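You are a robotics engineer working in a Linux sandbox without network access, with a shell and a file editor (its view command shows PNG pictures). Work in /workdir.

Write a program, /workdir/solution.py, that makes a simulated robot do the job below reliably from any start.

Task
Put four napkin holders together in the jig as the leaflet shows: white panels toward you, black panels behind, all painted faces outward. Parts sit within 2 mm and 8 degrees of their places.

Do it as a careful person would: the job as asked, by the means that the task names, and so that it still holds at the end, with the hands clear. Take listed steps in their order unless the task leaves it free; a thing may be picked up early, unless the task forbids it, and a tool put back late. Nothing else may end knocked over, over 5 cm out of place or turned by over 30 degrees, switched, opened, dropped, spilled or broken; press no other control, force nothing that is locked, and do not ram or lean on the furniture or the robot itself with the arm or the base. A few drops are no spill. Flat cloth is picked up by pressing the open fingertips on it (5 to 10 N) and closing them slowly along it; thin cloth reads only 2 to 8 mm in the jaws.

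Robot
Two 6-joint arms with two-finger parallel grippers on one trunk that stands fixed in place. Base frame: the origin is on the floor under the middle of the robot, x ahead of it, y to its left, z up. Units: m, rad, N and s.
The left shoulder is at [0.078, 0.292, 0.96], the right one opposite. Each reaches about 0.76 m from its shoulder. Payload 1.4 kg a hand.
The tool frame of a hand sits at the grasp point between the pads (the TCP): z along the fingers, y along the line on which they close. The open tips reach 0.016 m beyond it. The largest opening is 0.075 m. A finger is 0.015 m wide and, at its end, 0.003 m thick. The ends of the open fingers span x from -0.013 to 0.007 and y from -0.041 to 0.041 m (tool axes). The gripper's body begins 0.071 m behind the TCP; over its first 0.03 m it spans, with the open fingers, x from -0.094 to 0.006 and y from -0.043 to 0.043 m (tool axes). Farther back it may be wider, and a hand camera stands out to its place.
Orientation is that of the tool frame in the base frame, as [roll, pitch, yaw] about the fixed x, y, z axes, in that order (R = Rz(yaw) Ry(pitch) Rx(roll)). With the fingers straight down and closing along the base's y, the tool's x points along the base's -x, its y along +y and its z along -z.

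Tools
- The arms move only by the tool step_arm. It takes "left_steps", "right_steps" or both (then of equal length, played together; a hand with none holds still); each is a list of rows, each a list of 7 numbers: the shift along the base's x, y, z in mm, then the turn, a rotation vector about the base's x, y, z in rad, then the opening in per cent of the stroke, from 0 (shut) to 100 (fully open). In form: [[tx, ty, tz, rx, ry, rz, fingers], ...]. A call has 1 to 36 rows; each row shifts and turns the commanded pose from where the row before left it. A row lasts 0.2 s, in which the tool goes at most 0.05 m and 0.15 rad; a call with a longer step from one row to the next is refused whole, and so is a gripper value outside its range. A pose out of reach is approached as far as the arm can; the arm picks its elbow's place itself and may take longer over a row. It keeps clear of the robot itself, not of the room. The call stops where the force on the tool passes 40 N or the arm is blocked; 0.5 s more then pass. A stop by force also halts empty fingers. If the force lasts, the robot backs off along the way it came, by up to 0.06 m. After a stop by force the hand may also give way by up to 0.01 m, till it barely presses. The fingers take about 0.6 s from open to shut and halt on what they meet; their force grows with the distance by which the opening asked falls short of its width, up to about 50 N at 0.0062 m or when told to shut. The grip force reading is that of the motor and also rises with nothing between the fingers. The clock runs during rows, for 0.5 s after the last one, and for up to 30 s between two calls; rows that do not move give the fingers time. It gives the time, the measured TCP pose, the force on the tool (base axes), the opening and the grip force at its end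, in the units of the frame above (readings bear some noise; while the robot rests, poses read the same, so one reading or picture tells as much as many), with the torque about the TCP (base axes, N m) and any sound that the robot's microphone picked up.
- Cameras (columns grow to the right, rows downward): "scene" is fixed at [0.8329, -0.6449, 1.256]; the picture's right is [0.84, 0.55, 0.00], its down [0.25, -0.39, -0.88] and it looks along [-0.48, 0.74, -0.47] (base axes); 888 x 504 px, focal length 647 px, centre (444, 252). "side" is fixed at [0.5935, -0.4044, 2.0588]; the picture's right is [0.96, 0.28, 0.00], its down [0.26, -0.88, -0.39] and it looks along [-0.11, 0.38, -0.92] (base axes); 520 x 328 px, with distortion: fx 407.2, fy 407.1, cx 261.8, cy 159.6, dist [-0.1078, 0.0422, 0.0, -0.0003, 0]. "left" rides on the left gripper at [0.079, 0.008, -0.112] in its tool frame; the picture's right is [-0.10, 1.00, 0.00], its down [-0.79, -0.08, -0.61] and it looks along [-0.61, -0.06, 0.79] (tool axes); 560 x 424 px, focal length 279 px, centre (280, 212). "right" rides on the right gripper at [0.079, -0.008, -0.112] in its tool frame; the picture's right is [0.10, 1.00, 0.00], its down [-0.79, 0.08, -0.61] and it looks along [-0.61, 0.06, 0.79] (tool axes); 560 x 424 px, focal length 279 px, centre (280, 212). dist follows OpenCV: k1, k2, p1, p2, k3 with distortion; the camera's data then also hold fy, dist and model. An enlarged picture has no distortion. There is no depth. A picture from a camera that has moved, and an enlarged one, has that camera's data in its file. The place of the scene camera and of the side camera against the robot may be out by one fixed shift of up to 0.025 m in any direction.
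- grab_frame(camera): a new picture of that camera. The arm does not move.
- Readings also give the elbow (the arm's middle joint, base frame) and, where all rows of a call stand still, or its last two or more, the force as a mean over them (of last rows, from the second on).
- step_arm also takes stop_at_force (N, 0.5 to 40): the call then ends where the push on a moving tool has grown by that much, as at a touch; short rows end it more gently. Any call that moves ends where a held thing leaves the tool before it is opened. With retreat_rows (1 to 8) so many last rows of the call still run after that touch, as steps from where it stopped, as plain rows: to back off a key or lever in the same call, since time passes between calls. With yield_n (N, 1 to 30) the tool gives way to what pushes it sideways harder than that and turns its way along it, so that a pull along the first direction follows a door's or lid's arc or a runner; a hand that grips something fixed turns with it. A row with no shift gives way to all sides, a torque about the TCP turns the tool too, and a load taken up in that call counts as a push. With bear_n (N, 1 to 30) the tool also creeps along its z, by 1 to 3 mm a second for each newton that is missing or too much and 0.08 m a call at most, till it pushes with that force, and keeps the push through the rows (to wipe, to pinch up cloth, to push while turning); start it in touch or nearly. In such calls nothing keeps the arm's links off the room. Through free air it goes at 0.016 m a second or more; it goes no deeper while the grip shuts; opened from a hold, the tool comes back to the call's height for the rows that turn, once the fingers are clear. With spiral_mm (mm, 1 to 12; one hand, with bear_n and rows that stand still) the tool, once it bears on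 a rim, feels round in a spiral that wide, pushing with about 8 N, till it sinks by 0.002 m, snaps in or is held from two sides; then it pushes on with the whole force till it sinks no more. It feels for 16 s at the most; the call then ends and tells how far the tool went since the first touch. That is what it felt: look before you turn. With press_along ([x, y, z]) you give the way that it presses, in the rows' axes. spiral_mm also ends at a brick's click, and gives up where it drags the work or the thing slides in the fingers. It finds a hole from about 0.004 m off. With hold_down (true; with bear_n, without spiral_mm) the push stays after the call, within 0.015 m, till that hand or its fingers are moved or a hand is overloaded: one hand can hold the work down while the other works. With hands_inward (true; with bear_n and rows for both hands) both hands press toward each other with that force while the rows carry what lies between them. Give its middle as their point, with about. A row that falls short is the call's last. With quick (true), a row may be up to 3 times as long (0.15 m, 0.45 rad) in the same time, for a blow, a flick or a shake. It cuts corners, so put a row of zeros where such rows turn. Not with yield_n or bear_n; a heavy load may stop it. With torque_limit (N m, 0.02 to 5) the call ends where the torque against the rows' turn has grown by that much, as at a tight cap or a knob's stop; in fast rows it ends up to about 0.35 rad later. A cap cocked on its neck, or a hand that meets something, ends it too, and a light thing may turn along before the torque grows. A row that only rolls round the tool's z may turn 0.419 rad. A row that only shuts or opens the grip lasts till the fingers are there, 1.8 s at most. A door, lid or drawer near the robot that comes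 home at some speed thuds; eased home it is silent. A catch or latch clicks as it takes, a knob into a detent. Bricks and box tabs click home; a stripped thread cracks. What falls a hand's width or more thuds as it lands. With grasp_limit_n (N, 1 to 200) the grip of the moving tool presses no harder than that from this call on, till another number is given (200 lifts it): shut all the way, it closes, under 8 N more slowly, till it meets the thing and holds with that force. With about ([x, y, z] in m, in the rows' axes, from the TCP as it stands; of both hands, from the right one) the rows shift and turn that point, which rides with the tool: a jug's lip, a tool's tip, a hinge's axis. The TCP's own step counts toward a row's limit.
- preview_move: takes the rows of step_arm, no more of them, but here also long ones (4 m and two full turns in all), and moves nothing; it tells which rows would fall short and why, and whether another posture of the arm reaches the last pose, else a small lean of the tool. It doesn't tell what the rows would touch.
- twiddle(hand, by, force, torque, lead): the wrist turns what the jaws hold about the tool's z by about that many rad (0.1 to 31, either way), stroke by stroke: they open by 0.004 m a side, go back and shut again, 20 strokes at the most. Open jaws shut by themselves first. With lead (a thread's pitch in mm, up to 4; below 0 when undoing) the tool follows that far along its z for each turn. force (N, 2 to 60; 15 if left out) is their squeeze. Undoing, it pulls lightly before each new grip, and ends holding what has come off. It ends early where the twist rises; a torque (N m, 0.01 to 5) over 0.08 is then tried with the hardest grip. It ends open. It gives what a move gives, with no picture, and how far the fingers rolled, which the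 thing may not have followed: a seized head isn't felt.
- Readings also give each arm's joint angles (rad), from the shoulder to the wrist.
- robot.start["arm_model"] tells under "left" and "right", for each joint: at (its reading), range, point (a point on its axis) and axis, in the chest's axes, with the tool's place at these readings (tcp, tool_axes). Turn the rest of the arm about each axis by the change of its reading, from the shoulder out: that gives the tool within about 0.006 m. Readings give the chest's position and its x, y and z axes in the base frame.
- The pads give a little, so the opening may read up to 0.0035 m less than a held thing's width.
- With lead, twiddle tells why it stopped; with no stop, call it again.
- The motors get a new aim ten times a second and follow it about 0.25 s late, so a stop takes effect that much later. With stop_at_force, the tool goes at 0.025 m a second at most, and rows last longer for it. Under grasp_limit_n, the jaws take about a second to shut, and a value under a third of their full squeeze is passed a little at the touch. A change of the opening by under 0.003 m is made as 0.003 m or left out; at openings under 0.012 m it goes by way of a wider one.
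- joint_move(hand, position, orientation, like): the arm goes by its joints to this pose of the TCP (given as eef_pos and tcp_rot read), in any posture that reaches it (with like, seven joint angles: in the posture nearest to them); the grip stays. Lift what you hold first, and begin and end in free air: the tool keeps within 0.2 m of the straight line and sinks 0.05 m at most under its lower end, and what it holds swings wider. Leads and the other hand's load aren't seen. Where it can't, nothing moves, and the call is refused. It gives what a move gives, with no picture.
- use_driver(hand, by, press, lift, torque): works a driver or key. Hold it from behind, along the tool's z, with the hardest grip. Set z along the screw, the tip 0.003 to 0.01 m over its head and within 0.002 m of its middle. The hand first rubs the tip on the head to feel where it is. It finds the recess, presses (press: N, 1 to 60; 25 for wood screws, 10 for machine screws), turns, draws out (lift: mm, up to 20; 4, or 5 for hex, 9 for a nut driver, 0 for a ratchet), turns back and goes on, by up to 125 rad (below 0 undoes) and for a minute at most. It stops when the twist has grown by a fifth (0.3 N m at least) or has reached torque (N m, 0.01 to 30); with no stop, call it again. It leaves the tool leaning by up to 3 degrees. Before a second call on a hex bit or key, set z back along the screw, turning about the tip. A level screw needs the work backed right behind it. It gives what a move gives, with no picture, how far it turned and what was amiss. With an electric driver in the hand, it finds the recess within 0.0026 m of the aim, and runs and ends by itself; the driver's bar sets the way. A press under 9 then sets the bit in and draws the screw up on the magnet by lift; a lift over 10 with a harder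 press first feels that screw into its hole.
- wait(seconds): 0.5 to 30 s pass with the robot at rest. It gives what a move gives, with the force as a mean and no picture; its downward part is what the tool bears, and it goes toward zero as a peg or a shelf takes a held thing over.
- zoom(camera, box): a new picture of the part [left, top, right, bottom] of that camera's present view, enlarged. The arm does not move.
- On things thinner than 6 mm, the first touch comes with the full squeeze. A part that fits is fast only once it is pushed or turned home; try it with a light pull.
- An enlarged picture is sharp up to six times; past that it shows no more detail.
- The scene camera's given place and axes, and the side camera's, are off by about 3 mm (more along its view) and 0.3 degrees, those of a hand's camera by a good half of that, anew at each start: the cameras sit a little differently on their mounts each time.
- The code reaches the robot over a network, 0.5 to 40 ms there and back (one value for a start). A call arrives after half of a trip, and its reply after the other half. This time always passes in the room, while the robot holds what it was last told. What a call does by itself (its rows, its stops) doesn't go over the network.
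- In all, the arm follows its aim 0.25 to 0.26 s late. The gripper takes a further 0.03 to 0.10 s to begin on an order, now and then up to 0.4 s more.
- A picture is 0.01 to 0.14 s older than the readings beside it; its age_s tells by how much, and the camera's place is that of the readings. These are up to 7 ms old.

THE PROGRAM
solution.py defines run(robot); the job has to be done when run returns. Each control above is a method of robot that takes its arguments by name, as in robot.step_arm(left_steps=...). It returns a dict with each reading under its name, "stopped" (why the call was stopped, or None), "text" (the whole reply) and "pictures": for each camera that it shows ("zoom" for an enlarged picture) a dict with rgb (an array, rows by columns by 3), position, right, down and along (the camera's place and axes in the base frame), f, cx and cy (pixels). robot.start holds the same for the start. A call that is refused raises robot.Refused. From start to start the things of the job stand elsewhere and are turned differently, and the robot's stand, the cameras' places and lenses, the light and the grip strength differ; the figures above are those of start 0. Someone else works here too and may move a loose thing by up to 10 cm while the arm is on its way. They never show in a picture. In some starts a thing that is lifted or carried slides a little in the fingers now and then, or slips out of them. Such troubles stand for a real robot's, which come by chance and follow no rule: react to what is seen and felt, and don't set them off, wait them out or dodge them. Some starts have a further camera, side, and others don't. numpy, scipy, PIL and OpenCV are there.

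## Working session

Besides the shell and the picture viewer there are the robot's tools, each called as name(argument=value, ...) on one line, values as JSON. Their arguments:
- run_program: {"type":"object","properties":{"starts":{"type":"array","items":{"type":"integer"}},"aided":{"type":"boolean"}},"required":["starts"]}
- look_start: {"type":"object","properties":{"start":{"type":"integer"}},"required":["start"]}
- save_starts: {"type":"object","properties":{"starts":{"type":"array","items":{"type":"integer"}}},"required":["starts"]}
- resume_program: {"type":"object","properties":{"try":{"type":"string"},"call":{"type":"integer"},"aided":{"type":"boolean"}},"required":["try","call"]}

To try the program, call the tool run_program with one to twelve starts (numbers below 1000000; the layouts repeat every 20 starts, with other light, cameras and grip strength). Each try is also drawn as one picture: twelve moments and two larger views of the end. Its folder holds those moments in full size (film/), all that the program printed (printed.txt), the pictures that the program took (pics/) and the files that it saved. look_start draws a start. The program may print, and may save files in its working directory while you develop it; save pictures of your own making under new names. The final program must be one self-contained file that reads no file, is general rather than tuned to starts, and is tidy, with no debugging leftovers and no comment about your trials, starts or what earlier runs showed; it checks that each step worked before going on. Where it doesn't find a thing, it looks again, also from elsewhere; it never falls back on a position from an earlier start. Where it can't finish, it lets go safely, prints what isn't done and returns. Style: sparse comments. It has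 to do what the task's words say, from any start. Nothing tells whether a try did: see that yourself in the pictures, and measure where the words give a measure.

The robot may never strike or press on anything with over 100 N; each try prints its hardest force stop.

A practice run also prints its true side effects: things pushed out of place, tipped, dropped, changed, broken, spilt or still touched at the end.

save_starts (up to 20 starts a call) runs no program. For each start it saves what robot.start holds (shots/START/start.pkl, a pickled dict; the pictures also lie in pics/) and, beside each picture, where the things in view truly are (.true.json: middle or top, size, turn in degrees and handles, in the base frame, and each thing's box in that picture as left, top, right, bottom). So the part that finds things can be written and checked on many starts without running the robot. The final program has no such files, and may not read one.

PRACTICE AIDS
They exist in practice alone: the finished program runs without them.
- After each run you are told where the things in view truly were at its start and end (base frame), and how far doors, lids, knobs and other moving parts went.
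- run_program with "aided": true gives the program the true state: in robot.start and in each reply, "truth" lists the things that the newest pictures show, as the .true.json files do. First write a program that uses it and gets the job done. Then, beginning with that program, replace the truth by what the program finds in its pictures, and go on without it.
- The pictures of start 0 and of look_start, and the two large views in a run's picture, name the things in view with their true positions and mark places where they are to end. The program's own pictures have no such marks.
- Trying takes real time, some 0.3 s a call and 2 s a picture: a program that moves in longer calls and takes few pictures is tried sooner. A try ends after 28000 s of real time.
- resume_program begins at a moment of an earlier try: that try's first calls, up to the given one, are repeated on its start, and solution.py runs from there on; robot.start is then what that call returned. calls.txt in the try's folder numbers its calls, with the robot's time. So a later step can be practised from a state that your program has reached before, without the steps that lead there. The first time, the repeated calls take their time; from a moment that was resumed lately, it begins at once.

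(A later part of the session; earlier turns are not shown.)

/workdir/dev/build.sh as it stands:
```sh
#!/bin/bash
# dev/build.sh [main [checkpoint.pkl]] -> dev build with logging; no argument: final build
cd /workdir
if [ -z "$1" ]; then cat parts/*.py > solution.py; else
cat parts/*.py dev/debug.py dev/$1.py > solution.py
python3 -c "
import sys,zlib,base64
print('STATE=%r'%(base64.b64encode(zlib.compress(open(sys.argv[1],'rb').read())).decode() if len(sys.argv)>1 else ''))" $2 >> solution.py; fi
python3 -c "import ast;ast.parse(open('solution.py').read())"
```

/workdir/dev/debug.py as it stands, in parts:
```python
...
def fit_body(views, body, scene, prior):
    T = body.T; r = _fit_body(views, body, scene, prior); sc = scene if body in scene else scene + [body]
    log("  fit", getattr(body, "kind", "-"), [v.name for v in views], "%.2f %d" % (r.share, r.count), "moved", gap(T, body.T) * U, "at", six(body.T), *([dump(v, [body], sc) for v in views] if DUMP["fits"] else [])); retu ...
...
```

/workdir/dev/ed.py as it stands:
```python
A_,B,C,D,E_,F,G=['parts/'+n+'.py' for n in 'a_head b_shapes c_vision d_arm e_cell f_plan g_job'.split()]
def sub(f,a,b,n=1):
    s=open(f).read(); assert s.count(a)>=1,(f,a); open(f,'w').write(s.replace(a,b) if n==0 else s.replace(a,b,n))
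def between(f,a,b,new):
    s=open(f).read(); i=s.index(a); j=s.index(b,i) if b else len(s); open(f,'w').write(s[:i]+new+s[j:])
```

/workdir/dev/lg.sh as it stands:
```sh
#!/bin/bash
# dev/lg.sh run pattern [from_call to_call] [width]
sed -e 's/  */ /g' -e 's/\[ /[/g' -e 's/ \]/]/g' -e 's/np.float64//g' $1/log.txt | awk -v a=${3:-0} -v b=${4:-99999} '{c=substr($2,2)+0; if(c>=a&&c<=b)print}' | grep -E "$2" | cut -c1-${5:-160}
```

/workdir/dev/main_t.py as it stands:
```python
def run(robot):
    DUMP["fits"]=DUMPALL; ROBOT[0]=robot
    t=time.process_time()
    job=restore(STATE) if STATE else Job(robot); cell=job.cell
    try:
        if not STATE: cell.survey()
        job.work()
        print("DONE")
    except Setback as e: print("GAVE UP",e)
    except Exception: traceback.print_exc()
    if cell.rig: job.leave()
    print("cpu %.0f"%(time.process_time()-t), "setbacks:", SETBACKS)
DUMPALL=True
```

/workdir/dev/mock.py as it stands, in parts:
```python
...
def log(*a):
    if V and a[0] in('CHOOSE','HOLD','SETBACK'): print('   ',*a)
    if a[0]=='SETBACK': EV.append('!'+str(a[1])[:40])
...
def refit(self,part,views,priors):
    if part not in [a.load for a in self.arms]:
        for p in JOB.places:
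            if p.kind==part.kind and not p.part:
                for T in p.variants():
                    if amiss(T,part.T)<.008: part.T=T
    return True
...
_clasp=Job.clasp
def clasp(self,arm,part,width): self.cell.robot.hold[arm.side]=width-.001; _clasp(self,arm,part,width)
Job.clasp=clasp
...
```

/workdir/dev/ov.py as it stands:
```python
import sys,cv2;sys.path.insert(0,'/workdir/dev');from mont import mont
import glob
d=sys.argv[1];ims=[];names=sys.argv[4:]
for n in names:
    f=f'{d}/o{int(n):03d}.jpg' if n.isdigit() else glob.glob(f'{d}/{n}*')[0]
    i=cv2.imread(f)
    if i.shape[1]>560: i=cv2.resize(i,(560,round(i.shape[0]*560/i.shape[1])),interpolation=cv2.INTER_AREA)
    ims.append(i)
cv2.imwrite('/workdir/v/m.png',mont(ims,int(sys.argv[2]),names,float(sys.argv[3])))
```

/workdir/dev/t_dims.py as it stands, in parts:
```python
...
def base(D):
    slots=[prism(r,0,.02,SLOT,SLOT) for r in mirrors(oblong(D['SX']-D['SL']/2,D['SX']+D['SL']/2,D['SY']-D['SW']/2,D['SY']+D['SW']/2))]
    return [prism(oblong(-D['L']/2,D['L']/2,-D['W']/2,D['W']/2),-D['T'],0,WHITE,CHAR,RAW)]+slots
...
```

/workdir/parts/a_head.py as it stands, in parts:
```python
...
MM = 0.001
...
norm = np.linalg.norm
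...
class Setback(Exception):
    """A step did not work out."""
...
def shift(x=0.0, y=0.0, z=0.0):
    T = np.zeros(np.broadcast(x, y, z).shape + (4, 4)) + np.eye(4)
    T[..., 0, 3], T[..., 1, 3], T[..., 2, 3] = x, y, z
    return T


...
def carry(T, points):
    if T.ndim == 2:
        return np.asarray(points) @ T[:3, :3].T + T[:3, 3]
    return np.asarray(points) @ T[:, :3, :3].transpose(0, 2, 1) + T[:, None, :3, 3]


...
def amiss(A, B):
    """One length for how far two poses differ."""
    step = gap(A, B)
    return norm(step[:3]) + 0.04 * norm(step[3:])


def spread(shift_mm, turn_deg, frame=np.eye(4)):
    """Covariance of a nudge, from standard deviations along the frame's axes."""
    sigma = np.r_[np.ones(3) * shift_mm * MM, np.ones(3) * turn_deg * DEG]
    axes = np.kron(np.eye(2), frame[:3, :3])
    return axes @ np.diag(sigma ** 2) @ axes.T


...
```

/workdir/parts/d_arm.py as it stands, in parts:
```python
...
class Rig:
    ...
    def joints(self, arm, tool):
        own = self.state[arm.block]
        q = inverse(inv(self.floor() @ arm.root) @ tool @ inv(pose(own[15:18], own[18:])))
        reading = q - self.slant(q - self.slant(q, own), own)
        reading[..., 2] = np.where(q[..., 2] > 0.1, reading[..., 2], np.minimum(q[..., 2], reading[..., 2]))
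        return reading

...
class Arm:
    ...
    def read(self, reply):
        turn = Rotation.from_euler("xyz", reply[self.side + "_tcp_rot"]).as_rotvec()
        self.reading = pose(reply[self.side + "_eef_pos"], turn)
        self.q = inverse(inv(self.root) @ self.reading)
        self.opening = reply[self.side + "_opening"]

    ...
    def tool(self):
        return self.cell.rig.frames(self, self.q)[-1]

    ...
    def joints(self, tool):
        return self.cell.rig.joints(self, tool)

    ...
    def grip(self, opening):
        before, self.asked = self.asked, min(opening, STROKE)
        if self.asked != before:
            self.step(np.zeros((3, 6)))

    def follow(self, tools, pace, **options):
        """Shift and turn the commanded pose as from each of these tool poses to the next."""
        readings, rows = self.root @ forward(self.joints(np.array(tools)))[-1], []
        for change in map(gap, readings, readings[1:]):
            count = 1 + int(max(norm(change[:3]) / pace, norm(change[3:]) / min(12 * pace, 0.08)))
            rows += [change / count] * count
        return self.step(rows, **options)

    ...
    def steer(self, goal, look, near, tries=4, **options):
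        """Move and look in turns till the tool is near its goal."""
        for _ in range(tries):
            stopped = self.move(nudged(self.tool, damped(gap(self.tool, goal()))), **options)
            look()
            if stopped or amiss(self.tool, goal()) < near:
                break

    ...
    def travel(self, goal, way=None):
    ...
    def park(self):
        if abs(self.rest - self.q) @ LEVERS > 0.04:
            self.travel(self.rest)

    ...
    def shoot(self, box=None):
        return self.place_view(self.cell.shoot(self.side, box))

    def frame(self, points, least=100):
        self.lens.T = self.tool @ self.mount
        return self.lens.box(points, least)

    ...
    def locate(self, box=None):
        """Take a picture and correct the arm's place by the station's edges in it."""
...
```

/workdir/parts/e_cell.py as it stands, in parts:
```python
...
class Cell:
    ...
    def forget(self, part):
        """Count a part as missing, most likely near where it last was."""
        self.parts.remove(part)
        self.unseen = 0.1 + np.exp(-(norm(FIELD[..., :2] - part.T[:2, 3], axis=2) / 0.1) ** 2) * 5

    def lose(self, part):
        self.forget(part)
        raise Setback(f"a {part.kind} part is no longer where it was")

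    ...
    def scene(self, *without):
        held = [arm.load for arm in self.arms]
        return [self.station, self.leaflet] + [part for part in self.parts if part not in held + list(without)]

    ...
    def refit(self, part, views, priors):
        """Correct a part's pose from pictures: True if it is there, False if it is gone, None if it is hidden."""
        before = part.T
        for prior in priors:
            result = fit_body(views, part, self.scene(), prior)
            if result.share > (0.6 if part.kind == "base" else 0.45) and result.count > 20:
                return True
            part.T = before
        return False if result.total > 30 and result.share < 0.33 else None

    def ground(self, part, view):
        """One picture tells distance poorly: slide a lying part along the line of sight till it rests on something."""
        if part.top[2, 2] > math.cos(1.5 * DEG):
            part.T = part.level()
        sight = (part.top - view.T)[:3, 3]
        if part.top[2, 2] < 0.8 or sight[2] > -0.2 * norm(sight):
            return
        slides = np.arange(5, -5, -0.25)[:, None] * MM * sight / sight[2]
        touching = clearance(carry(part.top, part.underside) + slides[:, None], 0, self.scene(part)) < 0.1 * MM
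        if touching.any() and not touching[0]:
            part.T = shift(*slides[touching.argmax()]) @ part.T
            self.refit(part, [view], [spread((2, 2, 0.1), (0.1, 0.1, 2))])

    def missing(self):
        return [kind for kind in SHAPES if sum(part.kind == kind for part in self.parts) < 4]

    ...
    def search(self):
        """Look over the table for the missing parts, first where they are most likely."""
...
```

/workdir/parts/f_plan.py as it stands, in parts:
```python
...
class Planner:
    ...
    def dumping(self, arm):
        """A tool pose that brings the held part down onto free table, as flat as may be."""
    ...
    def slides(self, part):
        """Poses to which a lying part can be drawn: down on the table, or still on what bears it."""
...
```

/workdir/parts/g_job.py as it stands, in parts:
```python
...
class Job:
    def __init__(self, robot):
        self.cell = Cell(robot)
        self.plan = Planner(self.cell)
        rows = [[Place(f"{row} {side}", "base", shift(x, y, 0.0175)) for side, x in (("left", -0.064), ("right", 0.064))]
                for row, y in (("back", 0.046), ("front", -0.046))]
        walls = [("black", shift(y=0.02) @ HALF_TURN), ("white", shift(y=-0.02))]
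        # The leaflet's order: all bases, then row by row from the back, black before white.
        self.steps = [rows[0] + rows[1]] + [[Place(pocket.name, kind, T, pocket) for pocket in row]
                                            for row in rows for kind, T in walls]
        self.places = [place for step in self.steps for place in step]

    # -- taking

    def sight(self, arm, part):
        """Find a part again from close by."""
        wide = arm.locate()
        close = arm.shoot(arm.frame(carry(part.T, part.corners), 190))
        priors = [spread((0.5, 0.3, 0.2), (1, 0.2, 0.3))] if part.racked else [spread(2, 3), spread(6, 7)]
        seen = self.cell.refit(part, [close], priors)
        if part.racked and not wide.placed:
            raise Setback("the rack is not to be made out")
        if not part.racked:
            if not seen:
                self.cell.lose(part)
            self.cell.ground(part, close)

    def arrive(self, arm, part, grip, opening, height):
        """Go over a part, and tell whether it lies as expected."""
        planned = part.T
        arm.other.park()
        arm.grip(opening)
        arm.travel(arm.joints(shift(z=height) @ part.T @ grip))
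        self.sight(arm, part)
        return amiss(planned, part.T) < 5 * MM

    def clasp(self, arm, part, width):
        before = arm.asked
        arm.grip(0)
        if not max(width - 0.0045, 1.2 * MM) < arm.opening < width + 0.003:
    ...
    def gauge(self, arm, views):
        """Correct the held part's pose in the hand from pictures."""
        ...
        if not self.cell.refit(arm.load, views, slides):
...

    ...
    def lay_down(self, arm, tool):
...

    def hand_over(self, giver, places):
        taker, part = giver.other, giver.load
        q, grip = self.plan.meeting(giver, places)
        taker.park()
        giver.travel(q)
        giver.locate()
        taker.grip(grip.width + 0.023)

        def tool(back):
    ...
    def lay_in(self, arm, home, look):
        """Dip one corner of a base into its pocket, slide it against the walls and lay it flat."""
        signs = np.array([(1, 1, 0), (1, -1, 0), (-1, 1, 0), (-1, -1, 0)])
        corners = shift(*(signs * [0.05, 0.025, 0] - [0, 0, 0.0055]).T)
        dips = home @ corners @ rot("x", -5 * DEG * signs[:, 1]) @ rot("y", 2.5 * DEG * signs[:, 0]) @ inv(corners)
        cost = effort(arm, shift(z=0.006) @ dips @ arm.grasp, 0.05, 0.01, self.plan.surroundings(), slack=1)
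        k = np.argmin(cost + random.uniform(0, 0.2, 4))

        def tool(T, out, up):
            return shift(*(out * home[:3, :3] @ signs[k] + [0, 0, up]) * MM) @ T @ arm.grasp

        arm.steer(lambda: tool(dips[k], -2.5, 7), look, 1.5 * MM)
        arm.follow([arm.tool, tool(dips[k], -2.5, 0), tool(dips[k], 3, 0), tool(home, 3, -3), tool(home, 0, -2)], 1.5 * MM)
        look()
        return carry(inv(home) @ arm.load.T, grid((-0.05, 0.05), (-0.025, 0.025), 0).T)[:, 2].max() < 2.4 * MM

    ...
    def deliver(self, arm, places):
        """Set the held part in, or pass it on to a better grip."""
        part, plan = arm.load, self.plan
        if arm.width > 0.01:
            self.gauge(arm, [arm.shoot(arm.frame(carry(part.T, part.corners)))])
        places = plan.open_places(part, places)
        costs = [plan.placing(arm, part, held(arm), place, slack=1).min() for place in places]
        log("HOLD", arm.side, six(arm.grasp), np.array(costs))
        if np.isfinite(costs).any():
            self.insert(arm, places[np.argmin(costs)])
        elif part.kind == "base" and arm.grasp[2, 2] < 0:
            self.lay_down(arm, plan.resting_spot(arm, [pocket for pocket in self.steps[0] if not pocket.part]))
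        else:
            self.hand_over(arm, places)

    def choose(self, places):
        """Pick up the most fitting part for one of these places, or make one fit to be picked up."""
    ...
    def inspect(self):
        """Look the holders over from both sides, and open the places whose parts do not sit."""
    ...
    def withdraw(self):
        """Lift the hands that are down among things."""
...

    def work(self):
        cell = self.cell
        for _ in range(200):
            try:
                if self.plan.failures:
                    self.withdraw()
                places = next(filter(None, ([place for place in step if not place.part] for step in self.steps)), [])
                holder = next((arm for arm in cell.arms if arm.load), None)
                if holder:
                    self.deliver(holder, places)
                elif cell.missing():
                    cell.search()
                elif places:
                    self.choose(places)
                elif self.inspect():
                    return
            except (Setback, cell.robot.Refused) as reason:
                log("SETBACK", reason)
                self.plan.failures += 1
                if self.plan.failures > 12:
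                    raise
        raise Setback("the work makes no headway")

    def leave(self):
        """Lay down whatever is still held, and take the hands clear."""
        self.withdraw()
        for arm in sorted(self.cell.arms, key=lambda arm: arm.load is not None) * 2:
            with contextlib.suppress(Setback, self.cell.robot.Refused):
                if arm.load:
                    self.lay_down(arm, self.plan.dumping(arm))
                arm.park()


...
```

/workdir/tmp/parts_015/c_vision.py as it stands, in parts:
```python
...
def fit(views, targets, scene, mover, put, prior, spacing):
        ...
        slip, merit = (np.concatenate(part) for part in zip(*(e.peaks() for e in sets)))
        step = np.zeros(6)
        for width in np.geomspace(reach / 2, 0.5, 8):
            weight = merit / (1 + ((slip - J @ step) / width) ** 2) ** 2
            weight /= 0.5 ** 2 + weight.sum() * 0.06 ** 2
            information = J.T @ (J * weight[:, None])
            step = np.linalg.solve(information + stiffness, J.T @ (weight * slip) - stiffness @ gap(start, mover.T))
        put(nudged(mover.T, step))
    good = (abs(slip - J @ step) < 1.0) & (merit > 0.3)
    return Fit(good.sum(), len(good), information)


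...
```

View /workdir/v/m.png

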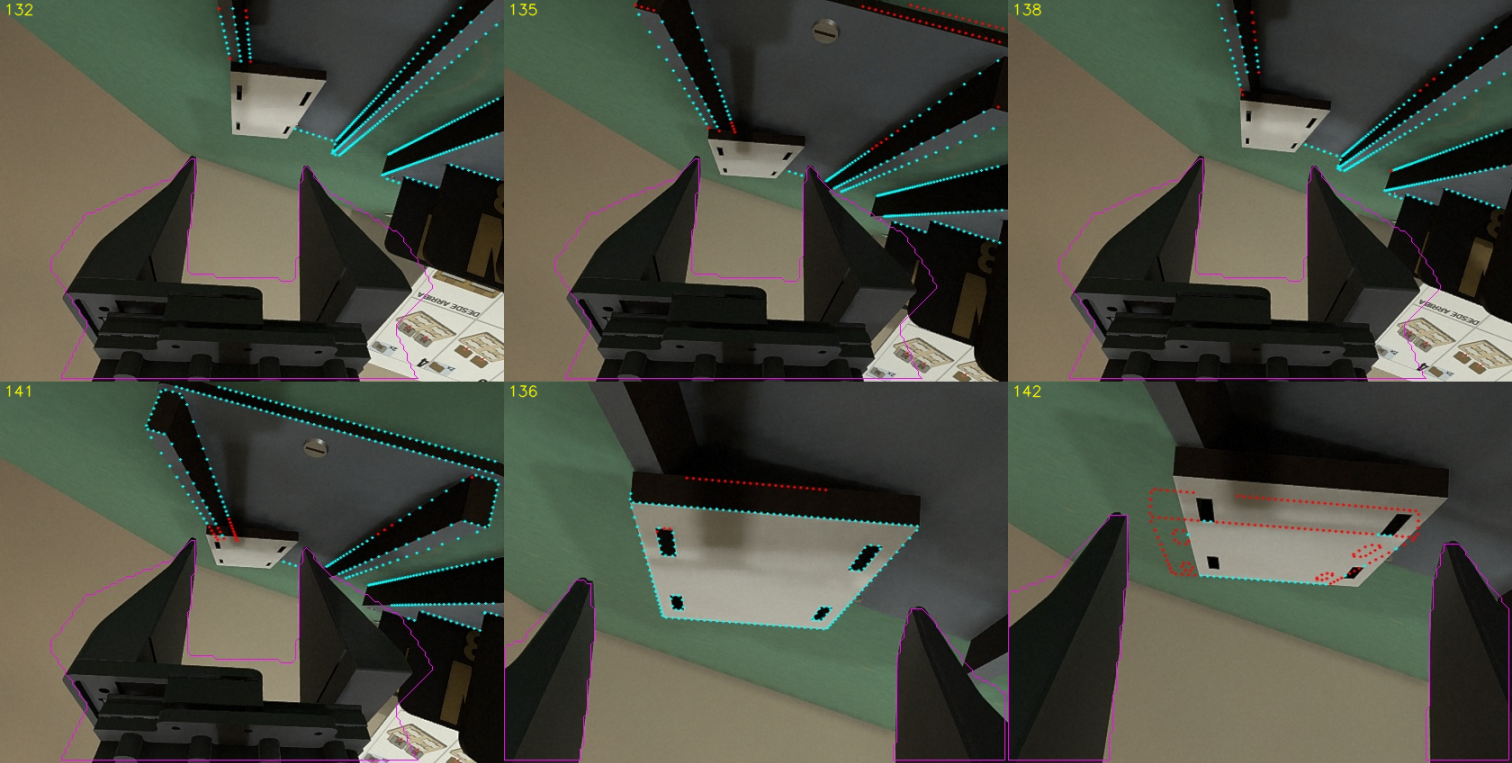

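```bash
cd /workdir; cat dev/ed.py; cp -r parts tmp/parts_022; cat > tmp/e1.py <<'EOF'
exec(open('dev/ed.py').read())
sub(C,'''    good = (abs(slip - J @ step) < 1.0) & (merit > 0.3)''','''    good = (abs(slip - J @ step) < np.maximum(1.0, 0.2 * MM * norm(J[:, :3], axis=1))) & (merit > 0.3)''')
sub(E_,'''        before = part.T
        for prior in priors:
            result = fit_body(views, part, self.scene(), prior)
            if result.share > (0.6 if part.kind == "base" else 0.45) and result.count > 20:''','''        before, scene = part.T, self.scene()
        # An empty pocket has the outline of a lying base.
        enough = 0.6 if part.kind == "base" and part in scene else 0.45
        for prior in priors:
            result = fit_body(views, part, scene, prior)
            if result.share > enough and result.count > 20:''')
sub(E_,'''            part.T = shift(*slides[touching.argmax()]) @ part.T
            self.refit(part, [view], [spread((2, 2, 0.1), (0.1, 0.1, 2))])''','''            before, part.T = part.T, shift(*slides[touching.argmax()]) @ part.T
            if not self.refit(part, [view], [spread((2, 2, 0.1), (0.1, 0.1, 2))]):
                part.T = before''')
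between(G,'''    def sight(self, arm, part):''','''    def clasp(''','''    def sight(self, arm, part):
        """Find a part again from close by. The rack says where a racked one is; a lying one has to show itself."""
        if part.racked and not arm.locate().placed:
            raise Setback("the rack is not to be made out")
        view = arm.shoot(arm.frame(carry(part.T, part.corners), 190))
        if part.racked:
            self.cell.refit(part, [view], [spread((0.5, 0.3, 0.2), (1, 0.2, 0.3))])
        elif not self.cell.refit(part, [view], [spread(2, 3), spread(6, 7)]):
            self.cell.lose(part)
        return view

    def arrive(self, arm, part, grip, opening, height):
        """Go over a part, and tell whether it lies as expected."""
        planned = part.T
        arm.other.park()
        arm.grip(opening)
        arm.travel(arm.joints(shift(z=height) @ part.T @ grip))
        if part.racked:
            self.sight(arm, part)
        else:
            arm.locate()
            self.cell.ground(part, self.sight(arm, part))
        return amiss(planned, part.T) < 5 * MM

''')
sub(G,'''        def tool(T, out, up):
            return shift(*(out * home[:3, :3] @ signs[k] + [0, 0, up]) * MM) @ T @ arm.grasp

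        arm.steer(lambda: tool(dips[k], -2.5, 7), look, 1.5 * MM)
        arm.follow([arm.tool, tool(dips[k], -2.5, 0), tool(dips[k], 3, 0), tool(home, 3, -3), tool(home, 0, -2)], 1.5 * MM)
''','''        def tool(T, along, across, up):
            return shift(*(home[:3, :3] @ (signs[k] * [along, across, 0]) + [0, 0, up]) * MM) @ T @ arm.grasp

        arm.steer(lambda: tool(dips[k], -2.5, -2.5, 7), look, 2 * MM, 3)
        arm.follow([arm.tool, tool(dips[k], -2.5, -2.5, -1.5), tool(dips[k], 4.5, 4, -1.5), tool(home, 4.5, 4, -4),
                    tool(home, 4.5, -3, -4), tool(home, -2, -3, -4), tool(home, 0, 0, -3)], 2 * MM)
''')
sub(G,'''        """Dip one corner of a base into its pocket, slide it against the walls and lay it flat."""''','''        """Dip one corner of a base into its pocket, slide it against the walls, lay it flat and rub it home."""''')
sub(G,'''            self.gauge(arm, [arm.shoot(arm.frame(carry(part.T, part.corners)))])
        places''','''            with contextlib.suppress(Setback):
                self.gauge(arm, [arm.shoot(arm.frame(carry(part.T, part.corners)))])
        places''')
sub(G,'''    def hand_over(self, giver, places):''','''    def discard(self, arm):
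        part = arm.load
        self.lay_down(arm, self.plan.dumping(arm))
        self.cell.forget(part)

    def hand_over(self, giver, places):''')
between(G,'''    def work(self):''','''    def leave(self):''','''    def advance(self):
        """Do what comes next; True once all is done and checked."""
        places = next(filter(None, ([place for place in step if not place.part] for step in self.steps)), [])
        holder = next((arm for arm in self.cell.arms if arm.load), None)
        if holder and self.fumbles >= 5:
            self.discard(holder)
        elif holder:
            self.deliver(holder, places)
        elif self.cell.missing():
            self.cell.search()
        elif places:
            self.choose(places)
        else:
            return self.inspect()
        return False

    def work(self):
        for _ in range(250):
            try:
                if self.plan.failures:
                    self.withdraw()
                if self.advance():
                    return
                self.fumbles = 0
            except (Setback, self.cell.robot.Refused) as reason:
                log("SETBACK", reason)
                self.plan.failures += 1
                self.fumbles += 1
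                if self.plan.failures > 16:
                    raise
        raise Setback("the work makes no headway")

''')
sub(G,'''                    self.lay_down(arm, self.plan.dumping(arm))
                arm.park()''','''                    self.discard(arm)
                arm.park()''')
sub(G,'''        self.places = [place for step in self.steps for place in step]
''','''        self.places = [place for step in self.steps for place in step]
        self.fumbles = 0
''')
EOF
python3 tmp/e1.py; diff -r tmp/parts_022 parts | grep -c '^[<>]'; (time python3 dev/mock.py 1 9) 2>&1 | tail -8; sed -i 's/^DUMPALL=True/DUMPALL=True/' dev/main_t.py; dev/build.sh main_t; df -h /workdir | tail -1; du -sh runs
```

```text
A_,B,C,D,E_,F,G=['parts/'+n+'.py' for n in 'a_head b_shapes c_vision d_arm e_cell f_plan g_job'.split()]
def sub(f,a,b,n=1):
    s=open(f).read(); assert s.count(a)>=1,(f,a); open(f,'w').write(s.replace(a,b) if n==0 else s.replace(a,b,n))
def between(f,a,b,new):
    s=open(f).read(); i=s.index(a); j=s.index(b,i) if b else len(s); open(f,'w').write(s[:i]+new+s[j:])
96
1 ok 18s sim 737 pR iR|pR iR|pR iR|d pL lL pR iR|pR iR|pR iR|pR iR|pR iR|pR iR|pR iR|pR iR|pR iR|
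9 ok 32s sim 1052 pL iL|d pR iR|pL iL|pR lR pL iL|pL hL hR iL|pL hL hR iL|pL iL|pL iL|pR hR hL hR iL|pL hL hR iL|pL iL|pL iL|

real	0m51.415s
user	1m15.595s
sys	0m0.825s
/dev/vda        252G  3.1G   79G   4% /
1.6G	runs
```

run_program(starts=[101,107,112,115,109,100])

```text
start 101: the program ran to its end; ended at 1143 s after 686 calls; force stops 0; side effects: none; picture: runs/023_start101/film.png
truly, at the start (base frame, m): white panel middle [0.393, -0.07, 0.783], turned -90.0 degrees; white panel middle [0.441, -0.07, 0.783], turned -90.0 degrees; white panel middle [0.489, -0.07, 0.783], turned -90.0 degrees; white panel middle [0.537, -0.07, 0.783], turned -90.0 degrees; white base middle [0.411, -0.213, 0.759], turned 137.0 degrees; white base middle [0.588, -0.099, 0.743], turned 98.0 degrees; black panel middle [0.392, -0.53, 0.783], turned -90.0 degrees; black panel middle [0.44, -0.53, 0.783], turned -90.0 degrees; black panel middle [0.488, -0.53, 0.783], turned -90.0 degrees; black panel middle [0.536, -0.53, 0.783], turned -90.0 degrees; white base middle [0.311, -0.54, 0.743], turned -110.0 degrees; white base middle [0.512, -0.364, 0.759], turned -156.0 degrees
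truly, at the end (base frame, m): white panel middle [0.492, -0.236, 0.789], turned -90.0 degrees; white panel middle [0.491, -0.365, 0.789], turned -90.0 degrees; white panel middle [0.399, -0.235, 0.789], turned -90.0 degrees; white panel middle [0.399, -0.363, 0.789], turned -90.0 degrees; white base middle [0.419, -0.364, 0.755], turned 90.0 degrees; white base middle [0.511, -0.364, 0.755], turned -90.0 degrees; black panel middle [0.44, -0.363, 0.789], turned 90.0 degrees; black panel middle [0.44, -0.235, 0.789], turned 90.0 degrees; black panel middle [0.532, -0.364, 0.789], turned 90.0 degrees; black panel middle [0.532, -0.236, 0.789], turned 90.0 degrees; white base middle [0.511, -0.236, 0.755], turned 90.0 degrees; white base middle [0.419, -0.235, 0.755], turned -90.0 degrees
DONE
cpu 104 setbacks: []

start 107: the program ran to its end; ended at 1271 s after 760 calls; force stops 0; side effects: none; picture: runs/023_start107/film.png
truly, at the start (base frame, m): white panel middle [0.393, -0.07, 0.783], turned -90.0 degrees; white panel middle [0.441, -0.07, 0.783], turned -90.0 degrees; white panel middle [0.489, -0.07, 0.783], turned -90.0 degrees; white panel middle [0.537, -0.07, 0.783], turned -90.0 degrees; white base middle [0.602, 0.063, 0.743], turned -112.0 degrees; white base middle [0.511, 0.075, 0.758], turned -92.0 degrees; black panel middle [0.392, -0.53, 0.783], turned -90.0 degrees; black panel middle [0.44, -0.53, 0.783], turned -90.0 degrees; black panel middle [0.488, -0.53, 0.783], turned -90.0 degrees; black panel middle [0.536, -0.53, 0.783], turned -90.0 degrees; white base middle [0.415, -0.758, 0.751], turned -91.0 degrees; white base middle [0.59, -0.693, 0.751], turned -169.0 degrees
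truly, at the end (base frame, m): white panel middle [0.491, -0.236, 0.789], turned -90.0 degrees; white panel middle [0.491, -0.363, 0.789], turned -90.0 degrees; white panel middle [0.399, -0.235, 0.789], turned -90.0 degrees; white panel middle [0.399, -0.364, 0.789], turned -89.0 degrees; white base middle [0.511, -0.364, 0.755], turned 90.0 degrees; white base middle [0.418, -0.236, 0.755], turned -90.0 degrees; black panel middle [0.439, -0.363, 0.789], turned 90.0 degrees; black panel middle [0.439, -0.235, 0.789], turned 90.0 degrees; black panel middle [0.531, -0.363, 0.789], turned 90.0 degrees; black panel middle [0.532, -0.235, 0.789], turned 90.0 degrees; white base middle [0.511, -0.236, 0.755], turned 90.0 degrees; white base middle [0.419, -0.364, 0.755], turned 91.0 degrees
DONE
cpu 112 setbacks: []

start 112: the program ran to its end; ended at 1960 s after 1122 calls; force stops 0; side effects: none; picture: runs/023_start112/film.png
truly, at the start (base frame, m): white panel middle [0.257, 0.158, 0.783], turned -45.0 degrees; white panel middle [0.291, 0.192, 0.783], turned -45.0 degrees; white panel middle [0.325, 0.226, 0.783], turned -45.0 degrees; white panel middle [0.358, 0.26, 0.783], turned -45.0 degrees; white base middle [0.281, 0.016, 0.743], turned -67.0 degrees; white base middle [0.238, 0.344, 0.758], turned -47.0 degrees; black panel middle [0.582, -0.168, 0.783], turned -45.0 degrees; black panel middle [0.616, -0.134, 0.783], turned -45.0 degrees; black panel middle [0.649, -0.1, 0.783], turned -45.0 degrees; black panel middle [0.683, -0.066, 0.783], turned -45.0 degrees; white base middle [0.756, -0.299, 0.752], turned -47.0 degrees; white base middle [0.455, -0.18, 0.743], turned 121.0 degrees
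truly, at the end (base frame, m): white panel middle [0.47, -0.046, 0.789], turned -45.0 degrees; white panel middle [0.379, 0.044, 0.789], turned -45.0 degrees; white panel middle [0.534, 0.018, 0.789], turned -45.0 degrees; white panel middle [0.444, 0.109, 0.789], turned -45.0 degrees; white base middle [0.393, 0.058, 0.755], turned -45.0 degrees; white base middle [0.458, 0.124, 0.755], turned -45.0 degrees; black panel middle [0.408, 0.073, 0.789], turned 135.0 degrees; black panel middle [0.562, 0.047, 0.789], turned 135.0 degrees; black panel middle [0.498, -0.017, 0.789], turned 135.0 degrees; black panel middle [0.473, 0.138, 0.789], turned 135.0 degrees; white base middle [0.548, 0.033, 0.755], turned -45.0 degrees; white base middle [0.484, -0.032, 0.755], turned -45.0 degrees
DONE
cpu 169 setbacks: ['c97 the base part does not go in', 'c148 a base part is no longer where it was', 'c209 a base part is no longer where it was', 'c461 the black part is not to be made out in the hand', 'c501 the black part is not to be made out in the hand', 'c516 the black part is not to be made out in the hand', 'c532 the black part is not to be made out in the hand', 'c544 the black part is not to be made out in the hand', 'c558 the black part is not to be made out in the hand']

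start 115: the program ran to its end; ended at 2892 s after 1073 calls; force stops 0; side effects: none; picture: runs/023_start115/film.png
truly, at the start (base frame, m): white panel middle [0.257, 0.158, 0.783], turned -45.0 degrees; white panel middle [0.291, 0.192, 0.783], turned -45.0 degrees; white panel middle [0.324, 0.226, 0.783], turned -45.0 degrees; white panel middle [0.358, 0.26, 0.783], turned -45.0 degrees; white base middle [0.333, 0.041, 0.757], turned 53.0 degrees; white base middle [0.471, 0.118, 0.759], turned -94.0 degrees; black panel middle [0.582, -0.168, 0.783], turned -45.0 degrees; black panel middle [0.616, -0.134, 0.783], turned -45.0 degrees; black panel middle [0.65, -0.1, 0.783], turned -45.0 degrees; black panel middle [0.683, -0.066, 0.783], turned -45.0 degrees; white base middle [0.708, -0.32, 0.755], turned -68.0 degrees; white base middle [0.545, -0.247, 0.743], turned -162.0 degrees
truly, at the end (base frame, m): white panel middle [0.257, 0.158, 0.783], turned -45.0 degrees; white panel middle [0.291, 0.192, 0.783], turned -45.0 degrees; white panel middle [0.324, 0.226, 0.783], turned -45.0 degrees; white panel middle [0.358, 0.26, 0.783], turned -45.0 degrees; white base middle [0.392, 0.059, 0.755], turned 135.0 degrees; white base middle [0.457, 0.125, 0.755], turned -45.0 degrees; black panel middle [0.582, -0.168, 0.783], turned -45.0 degrees; black panel middle [0.616, -0.134, 0.783], turned -45.0 degrees; black panel middle [0.356, 0.004, 0.754], turned -32.0 degrees; black panel middle [0.472, 0.139, 0.789], turned 135.0 degrees; white base middle [0.548, 0.033, 0.755], turned 135.0 degrees; white base middle [0.483, -0.031, 0.755], turned 135.0 degrees
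GAVE UP a black part is not to be found
cpu 194 setbacks: ['c76 the base part does not go in', 'c404 the black part is not to be made out in the hand', 'c416 the black part is not to be made out in the hand', 'c428 the black part is not to be made out in the hand', 'c439 the black part is not to be made out in the hand', 'c453 the black part is not to be made out in the hand', 'c527 a black part is not to be found', 'c576 a black part is not to be found', 'c622 a black part is not to be found', 'c673 a black part is not to be found', 'c724 a black part is not to be found', 'c773 a black part is not to be found', 'c825 a black part is not to be found', 'c873 a black part is not to be found', 'c924 a black part is not to be found', 'c976 a black part is not to be found', 'c1023 a black part is not to be found', 'c1070 a black part is not to be found']

start 109: the program ran to its end; ended at 1868 s after 953 calls; force stops 0; side effects: none; picture: runs/023_start109/film.png
truly, at the start (base frame, m): white panel middle [0.257, 0.158, 0.783], turned -45.0 degrees; white panel middle [0.291, 0.192, 0.783], turned -45.0 degrees; white panel middle [0.325, 0.226, 0.783], turned -45.0 degrees; white panel middle [0.358, 0.26, 0.783], turned -45.0 degrees; white base middle [0.329, 0.384, 0.743], turned -72.0 degrees; white base middle [0.397, 0.09, 0.759], turned 140.0 degrees; black panel middle [0.582, -0.168, 0.783], turned -45.0 degrees; black panel middle [0.616, -0.134, 0.783], turned -45.0 degrees; black panel middle [0.649, -0.1, 0.783], turned -45.0 degrees; black panel middle [0.683, -0.066, 0.783], turned -45.0 degrees; white base middle [0.598, -0.015, 0.759], turned -125.0 degrees; white base middle [0.44, -0.157, 0.743], turned 51.0 degrees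; leaflet middle [0.668, 0.261, 0.873], turned -48.0 degrees
truly, at the end (base frame, m): white panel middle [0.47, -0.046, 0.789], turned -45.0 degrees; white panel middle [0.378, 0.045, 0.789], turned -45.0 degrees; white panel middle [0.535, 0.019, 0.789], turned -45.0 degrees; white panel middle [0.444, 0.109, 0.789], turned -45.0 degrees; white base middle [0.458, 0.123, 0.755], turned -45.0 degrees; white base middle [0.392, 0.059, 0.755], turned 135.0 degrees; black panel middle [0.406, 0.074, 0.789], turned 135.0 degrees; black panel middle [0.564, 0.048, 0.789], turned 135.0 degrees; black panel middle [0.498, -0.017, 0.789], turned 135.0 degrees; black panel middle [0.472, 0.138, 0.789], turned 135.0 degrees; white base middle [0.484, -0.032, 0.755], turned 135.0 degrees; white base middle [0.549, 0.033, 0.755], turned -45.0 degrees
DONE
cpu 142 setbacks: ['c160 a base part is no longer where it was', 'c248 the black part is not to be made out in the hand', 'c260 the black part is not to be made out in the hand', 'c271 the black part is not to be made out in the hand', 'c387 the black part is not to be made out in the hand', 'c401 the black part is not to be made out in the hand', 'c414 the black part is not to be made out in the hand', 'c428 the black part is not to be made out in the hand', 'c444 the black part is not to be made out in the hand', 'c666 the black part is not to be made out in the hand', 'c678 the black part lies badly in the hand']

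start 100: the program ran to its end; ended at 1530 s after 881 calls; force stops 0; side effects: none; picture: runs/023_start100/film.png
truly, at the start (base frame, m): white panel middle [0.257, 0.228, 0.783], turned -45.0 degrees; white panel middle [0.291, 0.262, 0.783], turned -45.0 degrees; white panel middle [0.325, 0.296, 0.783], turned -45.0 degrees; white panel middle [0.358, 0.33, 0.783], turned -45.0 degrees; white base middle [0.36, 0.429, 0.743], turned 169.0 degrees; white base middle [0.436, 0.22, 0.759], turned -88.0 degrees; black panel middle [0.582, -0.097, 0.783], turned -45.0 degrees; black panel middle [0.616, -0.063, 0.783], turned -45.0 degrees; black panel middle [0.649, -0.029, 0.783], turned -45.0 degrees; black panel middle [0.683, 0.005, 0.783], turned -45.0 degrees; white base middle [0.533, 0.041, 0.759], turned 179.0 degrees; white base middle [0.547, -0.182, 0.743], turned -30.0 degrees
truly, at the end (base frame, m): white panel middle [0.469, 0.024, 0.789], turned -45.0 degrees; white panel middle [0.378, 0.116, 0.789], turned -45.0 degrees; white panel middle [0.534, 0.089, 0.789], turned -45.0 degrees; white panel middle [0.444, 0.18, 0.789], turned -45.0 degrees; white base middle [0.458, 0.194, 0.755], turned 135.0 degrees; white base middle [0.393, 0.13, 0.755], turned -45.0 degrees; black panel middle [0.498, 0.053, 0.789], turned 135.0 degrees; black panel middle [0.407, 0.144, 0.789], turned 135.0 degrees; black panel middle [0.563, 0.117, 0.789], turned 135.0 degrees; black panel middle [0.472, 0.208, 0.789], turned 135.0 degrees; white base middle [0.484, 0.039, 0.755], turned 135.0 degrees; white base middle [0.548, 0.103, 0.755], turned -45.0 degrees
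DONE
cpu 111 setbacks: ['c245 the black part is not to be made out in the hand', 'c258 the black part is not to be made out in the hand', 'c274 the black part is not to be made out in the hand', 'c686 the black part is not to be made out in the hand', 'c701 the black part is not to be made out in the hand']
```

```bash
cd /workdir; dev/lg.sh runs/023_start115 "fit black|SETB|HAND|cmd" 392 430 200
```

```text
 676.7 c392 r 21 cmd [-164.2 44.6 127.9 16.5 -2.2 55.7] got [-167.5 45. 127.6 16.2 -2.3 55.4] F [-1. -1. 1.] open 3.2 
 677.6 c393 r 2 cmd [-0.4 0. 0.3 -0.1 0. 0.4] got [-0.7 0. 0.8 -0. -0. 0.2] F [-1. -1. -1.] open 3.2 
 678.9 c395 l 3 cmd [0. 0. 0. 0. 0. 0.] got [-0.2 -0.4 -0. 0.1 -0.1 -0.1] F [0. 1. 0.] open 27.0 
 687.9 c397 l 39 cmd [285.5 -183.4 57.7 45.4 -26.3 -161.1] got [285.9 -174.6 52.4 58.1 -15. -157.9] F [-0. -0. -0.] open 27.0 
 687.9 c399 fit black ['l399z'] 0.47 80 moved [0.01 2.15 -1.79 0.93 0.46 0.21] at [-3.58 -83.02 295.71 -81.89 -46.67 69.85] o286
 699.2 c401 l 49 cmd [1.5 91.3 -6.2 -19.2 -46.8 -1.8] got [7. 91.7 -3.5 -22.7 -45.9 -4.4] F [-1. -0. -0.] open 27.0 
 701.6 c402 l 9 cmd [-14. -36.1 -55.9 -6.8 6.5 -7.9] got [-13.7 -36.3 -53.9 -7. 5.7 -7.6] F [-0. -1. 1.] open 27.0 
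 702.5 c403 l 2 cmd [0.3 -0.1 -0.5 0. 0.4 -0.3] got [0.2 -0.6 -1.3 -0.1 0.8 -0.4] F [0. 0. -1.] open 27.0 
 702.5 c404 fit black ['l404z'] 0.00 0 moved [1.58 1.14 0.28 1.74 1.2 0.79] at [-2.06 -81.8 295.99 -79.39 -47.45 70.3] o287
 702.5 c404 fit black ['l404z'] 0.00 0 moved [0. 0. 0. 0. 0. 0.] at [-3.64 -82.93 295.71 -81.86 -46.76 69.94] o288
 702.5 c404 SETBACK the black part is not to be made out in the hand
 702.5 c404 HAND_OVER right 
 718.0 c406 l 69 cmd [-272.5 128.7 4.8 -91.4 84.9 115.5] got [-278.6 119.7 6.4 -98. 66.2 120.7] F [-0. -1. -1.] open 27.0 
 723.4 c407 r 24 cmd [59. -20.5 -4. -42.1 9.1 -14.1] got [58.6 -24.5 -7.3 -42.8 7.2 -13.7] F [0. 0. -0.] open 3.2 
 733.1 c410 l 41 cmd [331.6 -180.1 66.5 46.3 -28.4 -149.] got [332.9 -169.7 61.5 57.2 -18.8 -146.3] F [1. 1. 0.] open 27.0 
 734.0 c411 l 2 cmd [1.2 -1.5 -0.4 -0. 0.2 -0.4] got [1.8 -1.8 -0.3 -0.1 0.1 -0.3] F [-2. -0. -1.] open 27.0 
 734.0 c413 fit black ['l413z'] 0.63 139 moved [0.09 -0.79 -0.54 -0.75 -0.55 0.5] at [52.06 -103.97 297.45 -112.1 -4.34 84.77] o291
 738.9 c414 l 20 cmd [-5.4 16.3 -36.1 -23.4 -4.4 33.8] got [-5.2 16.6 -35.7 -22.7 -4.3 34.2] F [2. 1. 2.] open 27.0 
 741.0 c415 l 8 cmd [3.4 -15.9 -8.9 -9.1 -3.2 8.4] got [3.3 -16. -8.3 -8.6 -3.4 8.6] F [-1. 2. 1.] open 27.0 
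 741.0 c416 fit black ['l416z'] 0.15 12 moved [-0.03 -0.14 0.01 -0.03 0.47 -0.52] at [52.1 -104.18 297.56 -111.65 -3.59 84.89] o292
 741.0 c416 fit black ['l416z'] 0.39 46 moved [-2.57 2.41 -2.25 -0.77 -0.91 1.32] at [49.56 -101.63 295.3 -113.71 -5.49 84.96] o293
 741.0 c416 SETBACK the black part is not to be made out in the hand
 741.0 c416 HAND_OVER right 
 749.3 c417 l 35 cmd [-330.4 180.2 -22.1 -42.8 31.4 95.5] got [-331.5 169.7 -17.2 -47.5 31.3 93.4] F [-1. -1. -2.] open 27.0 
 750.3 c418 l 2 cmd [-1.3 0.5 1.6 -0.2 -0.3 0.] got [-1.9 0.4 2. -0.2 -0.4 0.1] F [2. 0. -1.] open 27.0 
 754.0 c419 r 16 cmd [-76.4 38.8 -55.7 15.3 -0.9 9.8] got [-76.1 37.3 -56.6 15.2 -0.4 9.4] F [-0. -1. -1.] open 3.2 
 761.8 c421 l 35 cmd [273.9 -156.9 20.4 34. -16.1 -143.8] got [274. -148.2 16.4 40. -10.2 -142.5] F [-1. -0. -1.] open 27.0 
 761.8 c423 fit black ['l423z'] 0.69 145 moved [0.29 -0.1 0.83 0.13 -0.02 0.27] at [-20.09 -66.97 238.52 -101.88 -24.53 84.31] o296
 765.1 c424 l 12 cmd [-51.6 4.9 -53.5 2.7 4.4 11.9] got [-51.8 3.7 -53.5 3.2 4.3 11.3] F [2. 1. 1.] open 27.0 
 771.2 c425 l 28 cmd [30.7 -19.6 5.4 -9.6 -35. 28.8] got [31.9 -17.5 4. -8.3 -33.8 30.5] F [2. -0. 1.] open 27.0 
 771.2 c426 fit black ['l426z'] 0.37 36 moved [0.08 0.2 0.09 0.13 0.47 -0.35] at [-20.07 -66.7 238.71 -101.4 -24.15 84.48] o297
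 771.2 c426 fit black ['l426z'] 0.49 43 moved [2.12 2.56 -2.88 -0.19 -0.24 -1.28] at [-18.04 -64.34 235.73 -102.19 -23.42 83.39] o298
 772.4 c427 l 2 cmd [15.6 7.7 -9.9 -0.1 -0.5 -1.2] got [15.2 7.9 -9.1 -0.3 -0.8 -0.8] F [-1. 1. 1.] open 27.0 
 772.4 c428 fit black ['l428z'] 0.28 30 moved [-0.13 0.58 -0.15 0.25 0.15 -0.34] at [-18.17 -63.76 235.48 -101.86 -23.19 83.16] o299
 772.4 c428 fit black ['l428z'] 0.35 44 moved [-2.5 7.75 -5.56 2.14 4.7 4.8] at [-20.54 -56.59 230.07 -96.76 -26.94 89.58] o300
 772.4 c428 SETBACK the black part is not to be made out in the hand
 772.4 c428 HAND_OVER right 
 775.3 c429 l 7 cmd [-59.3 25.3 -24.3 0.6 5.7 4.9] got [-59.2 23.3 -24.1 0.4 5.5 4.5] F [2. 0. 1.] open 27.0 
```

```bash
cd /workdir; python3 dev/ov.py runs/023_start115 3 0.9 286 287 291 292 296 297
```

```text
(no output)
```

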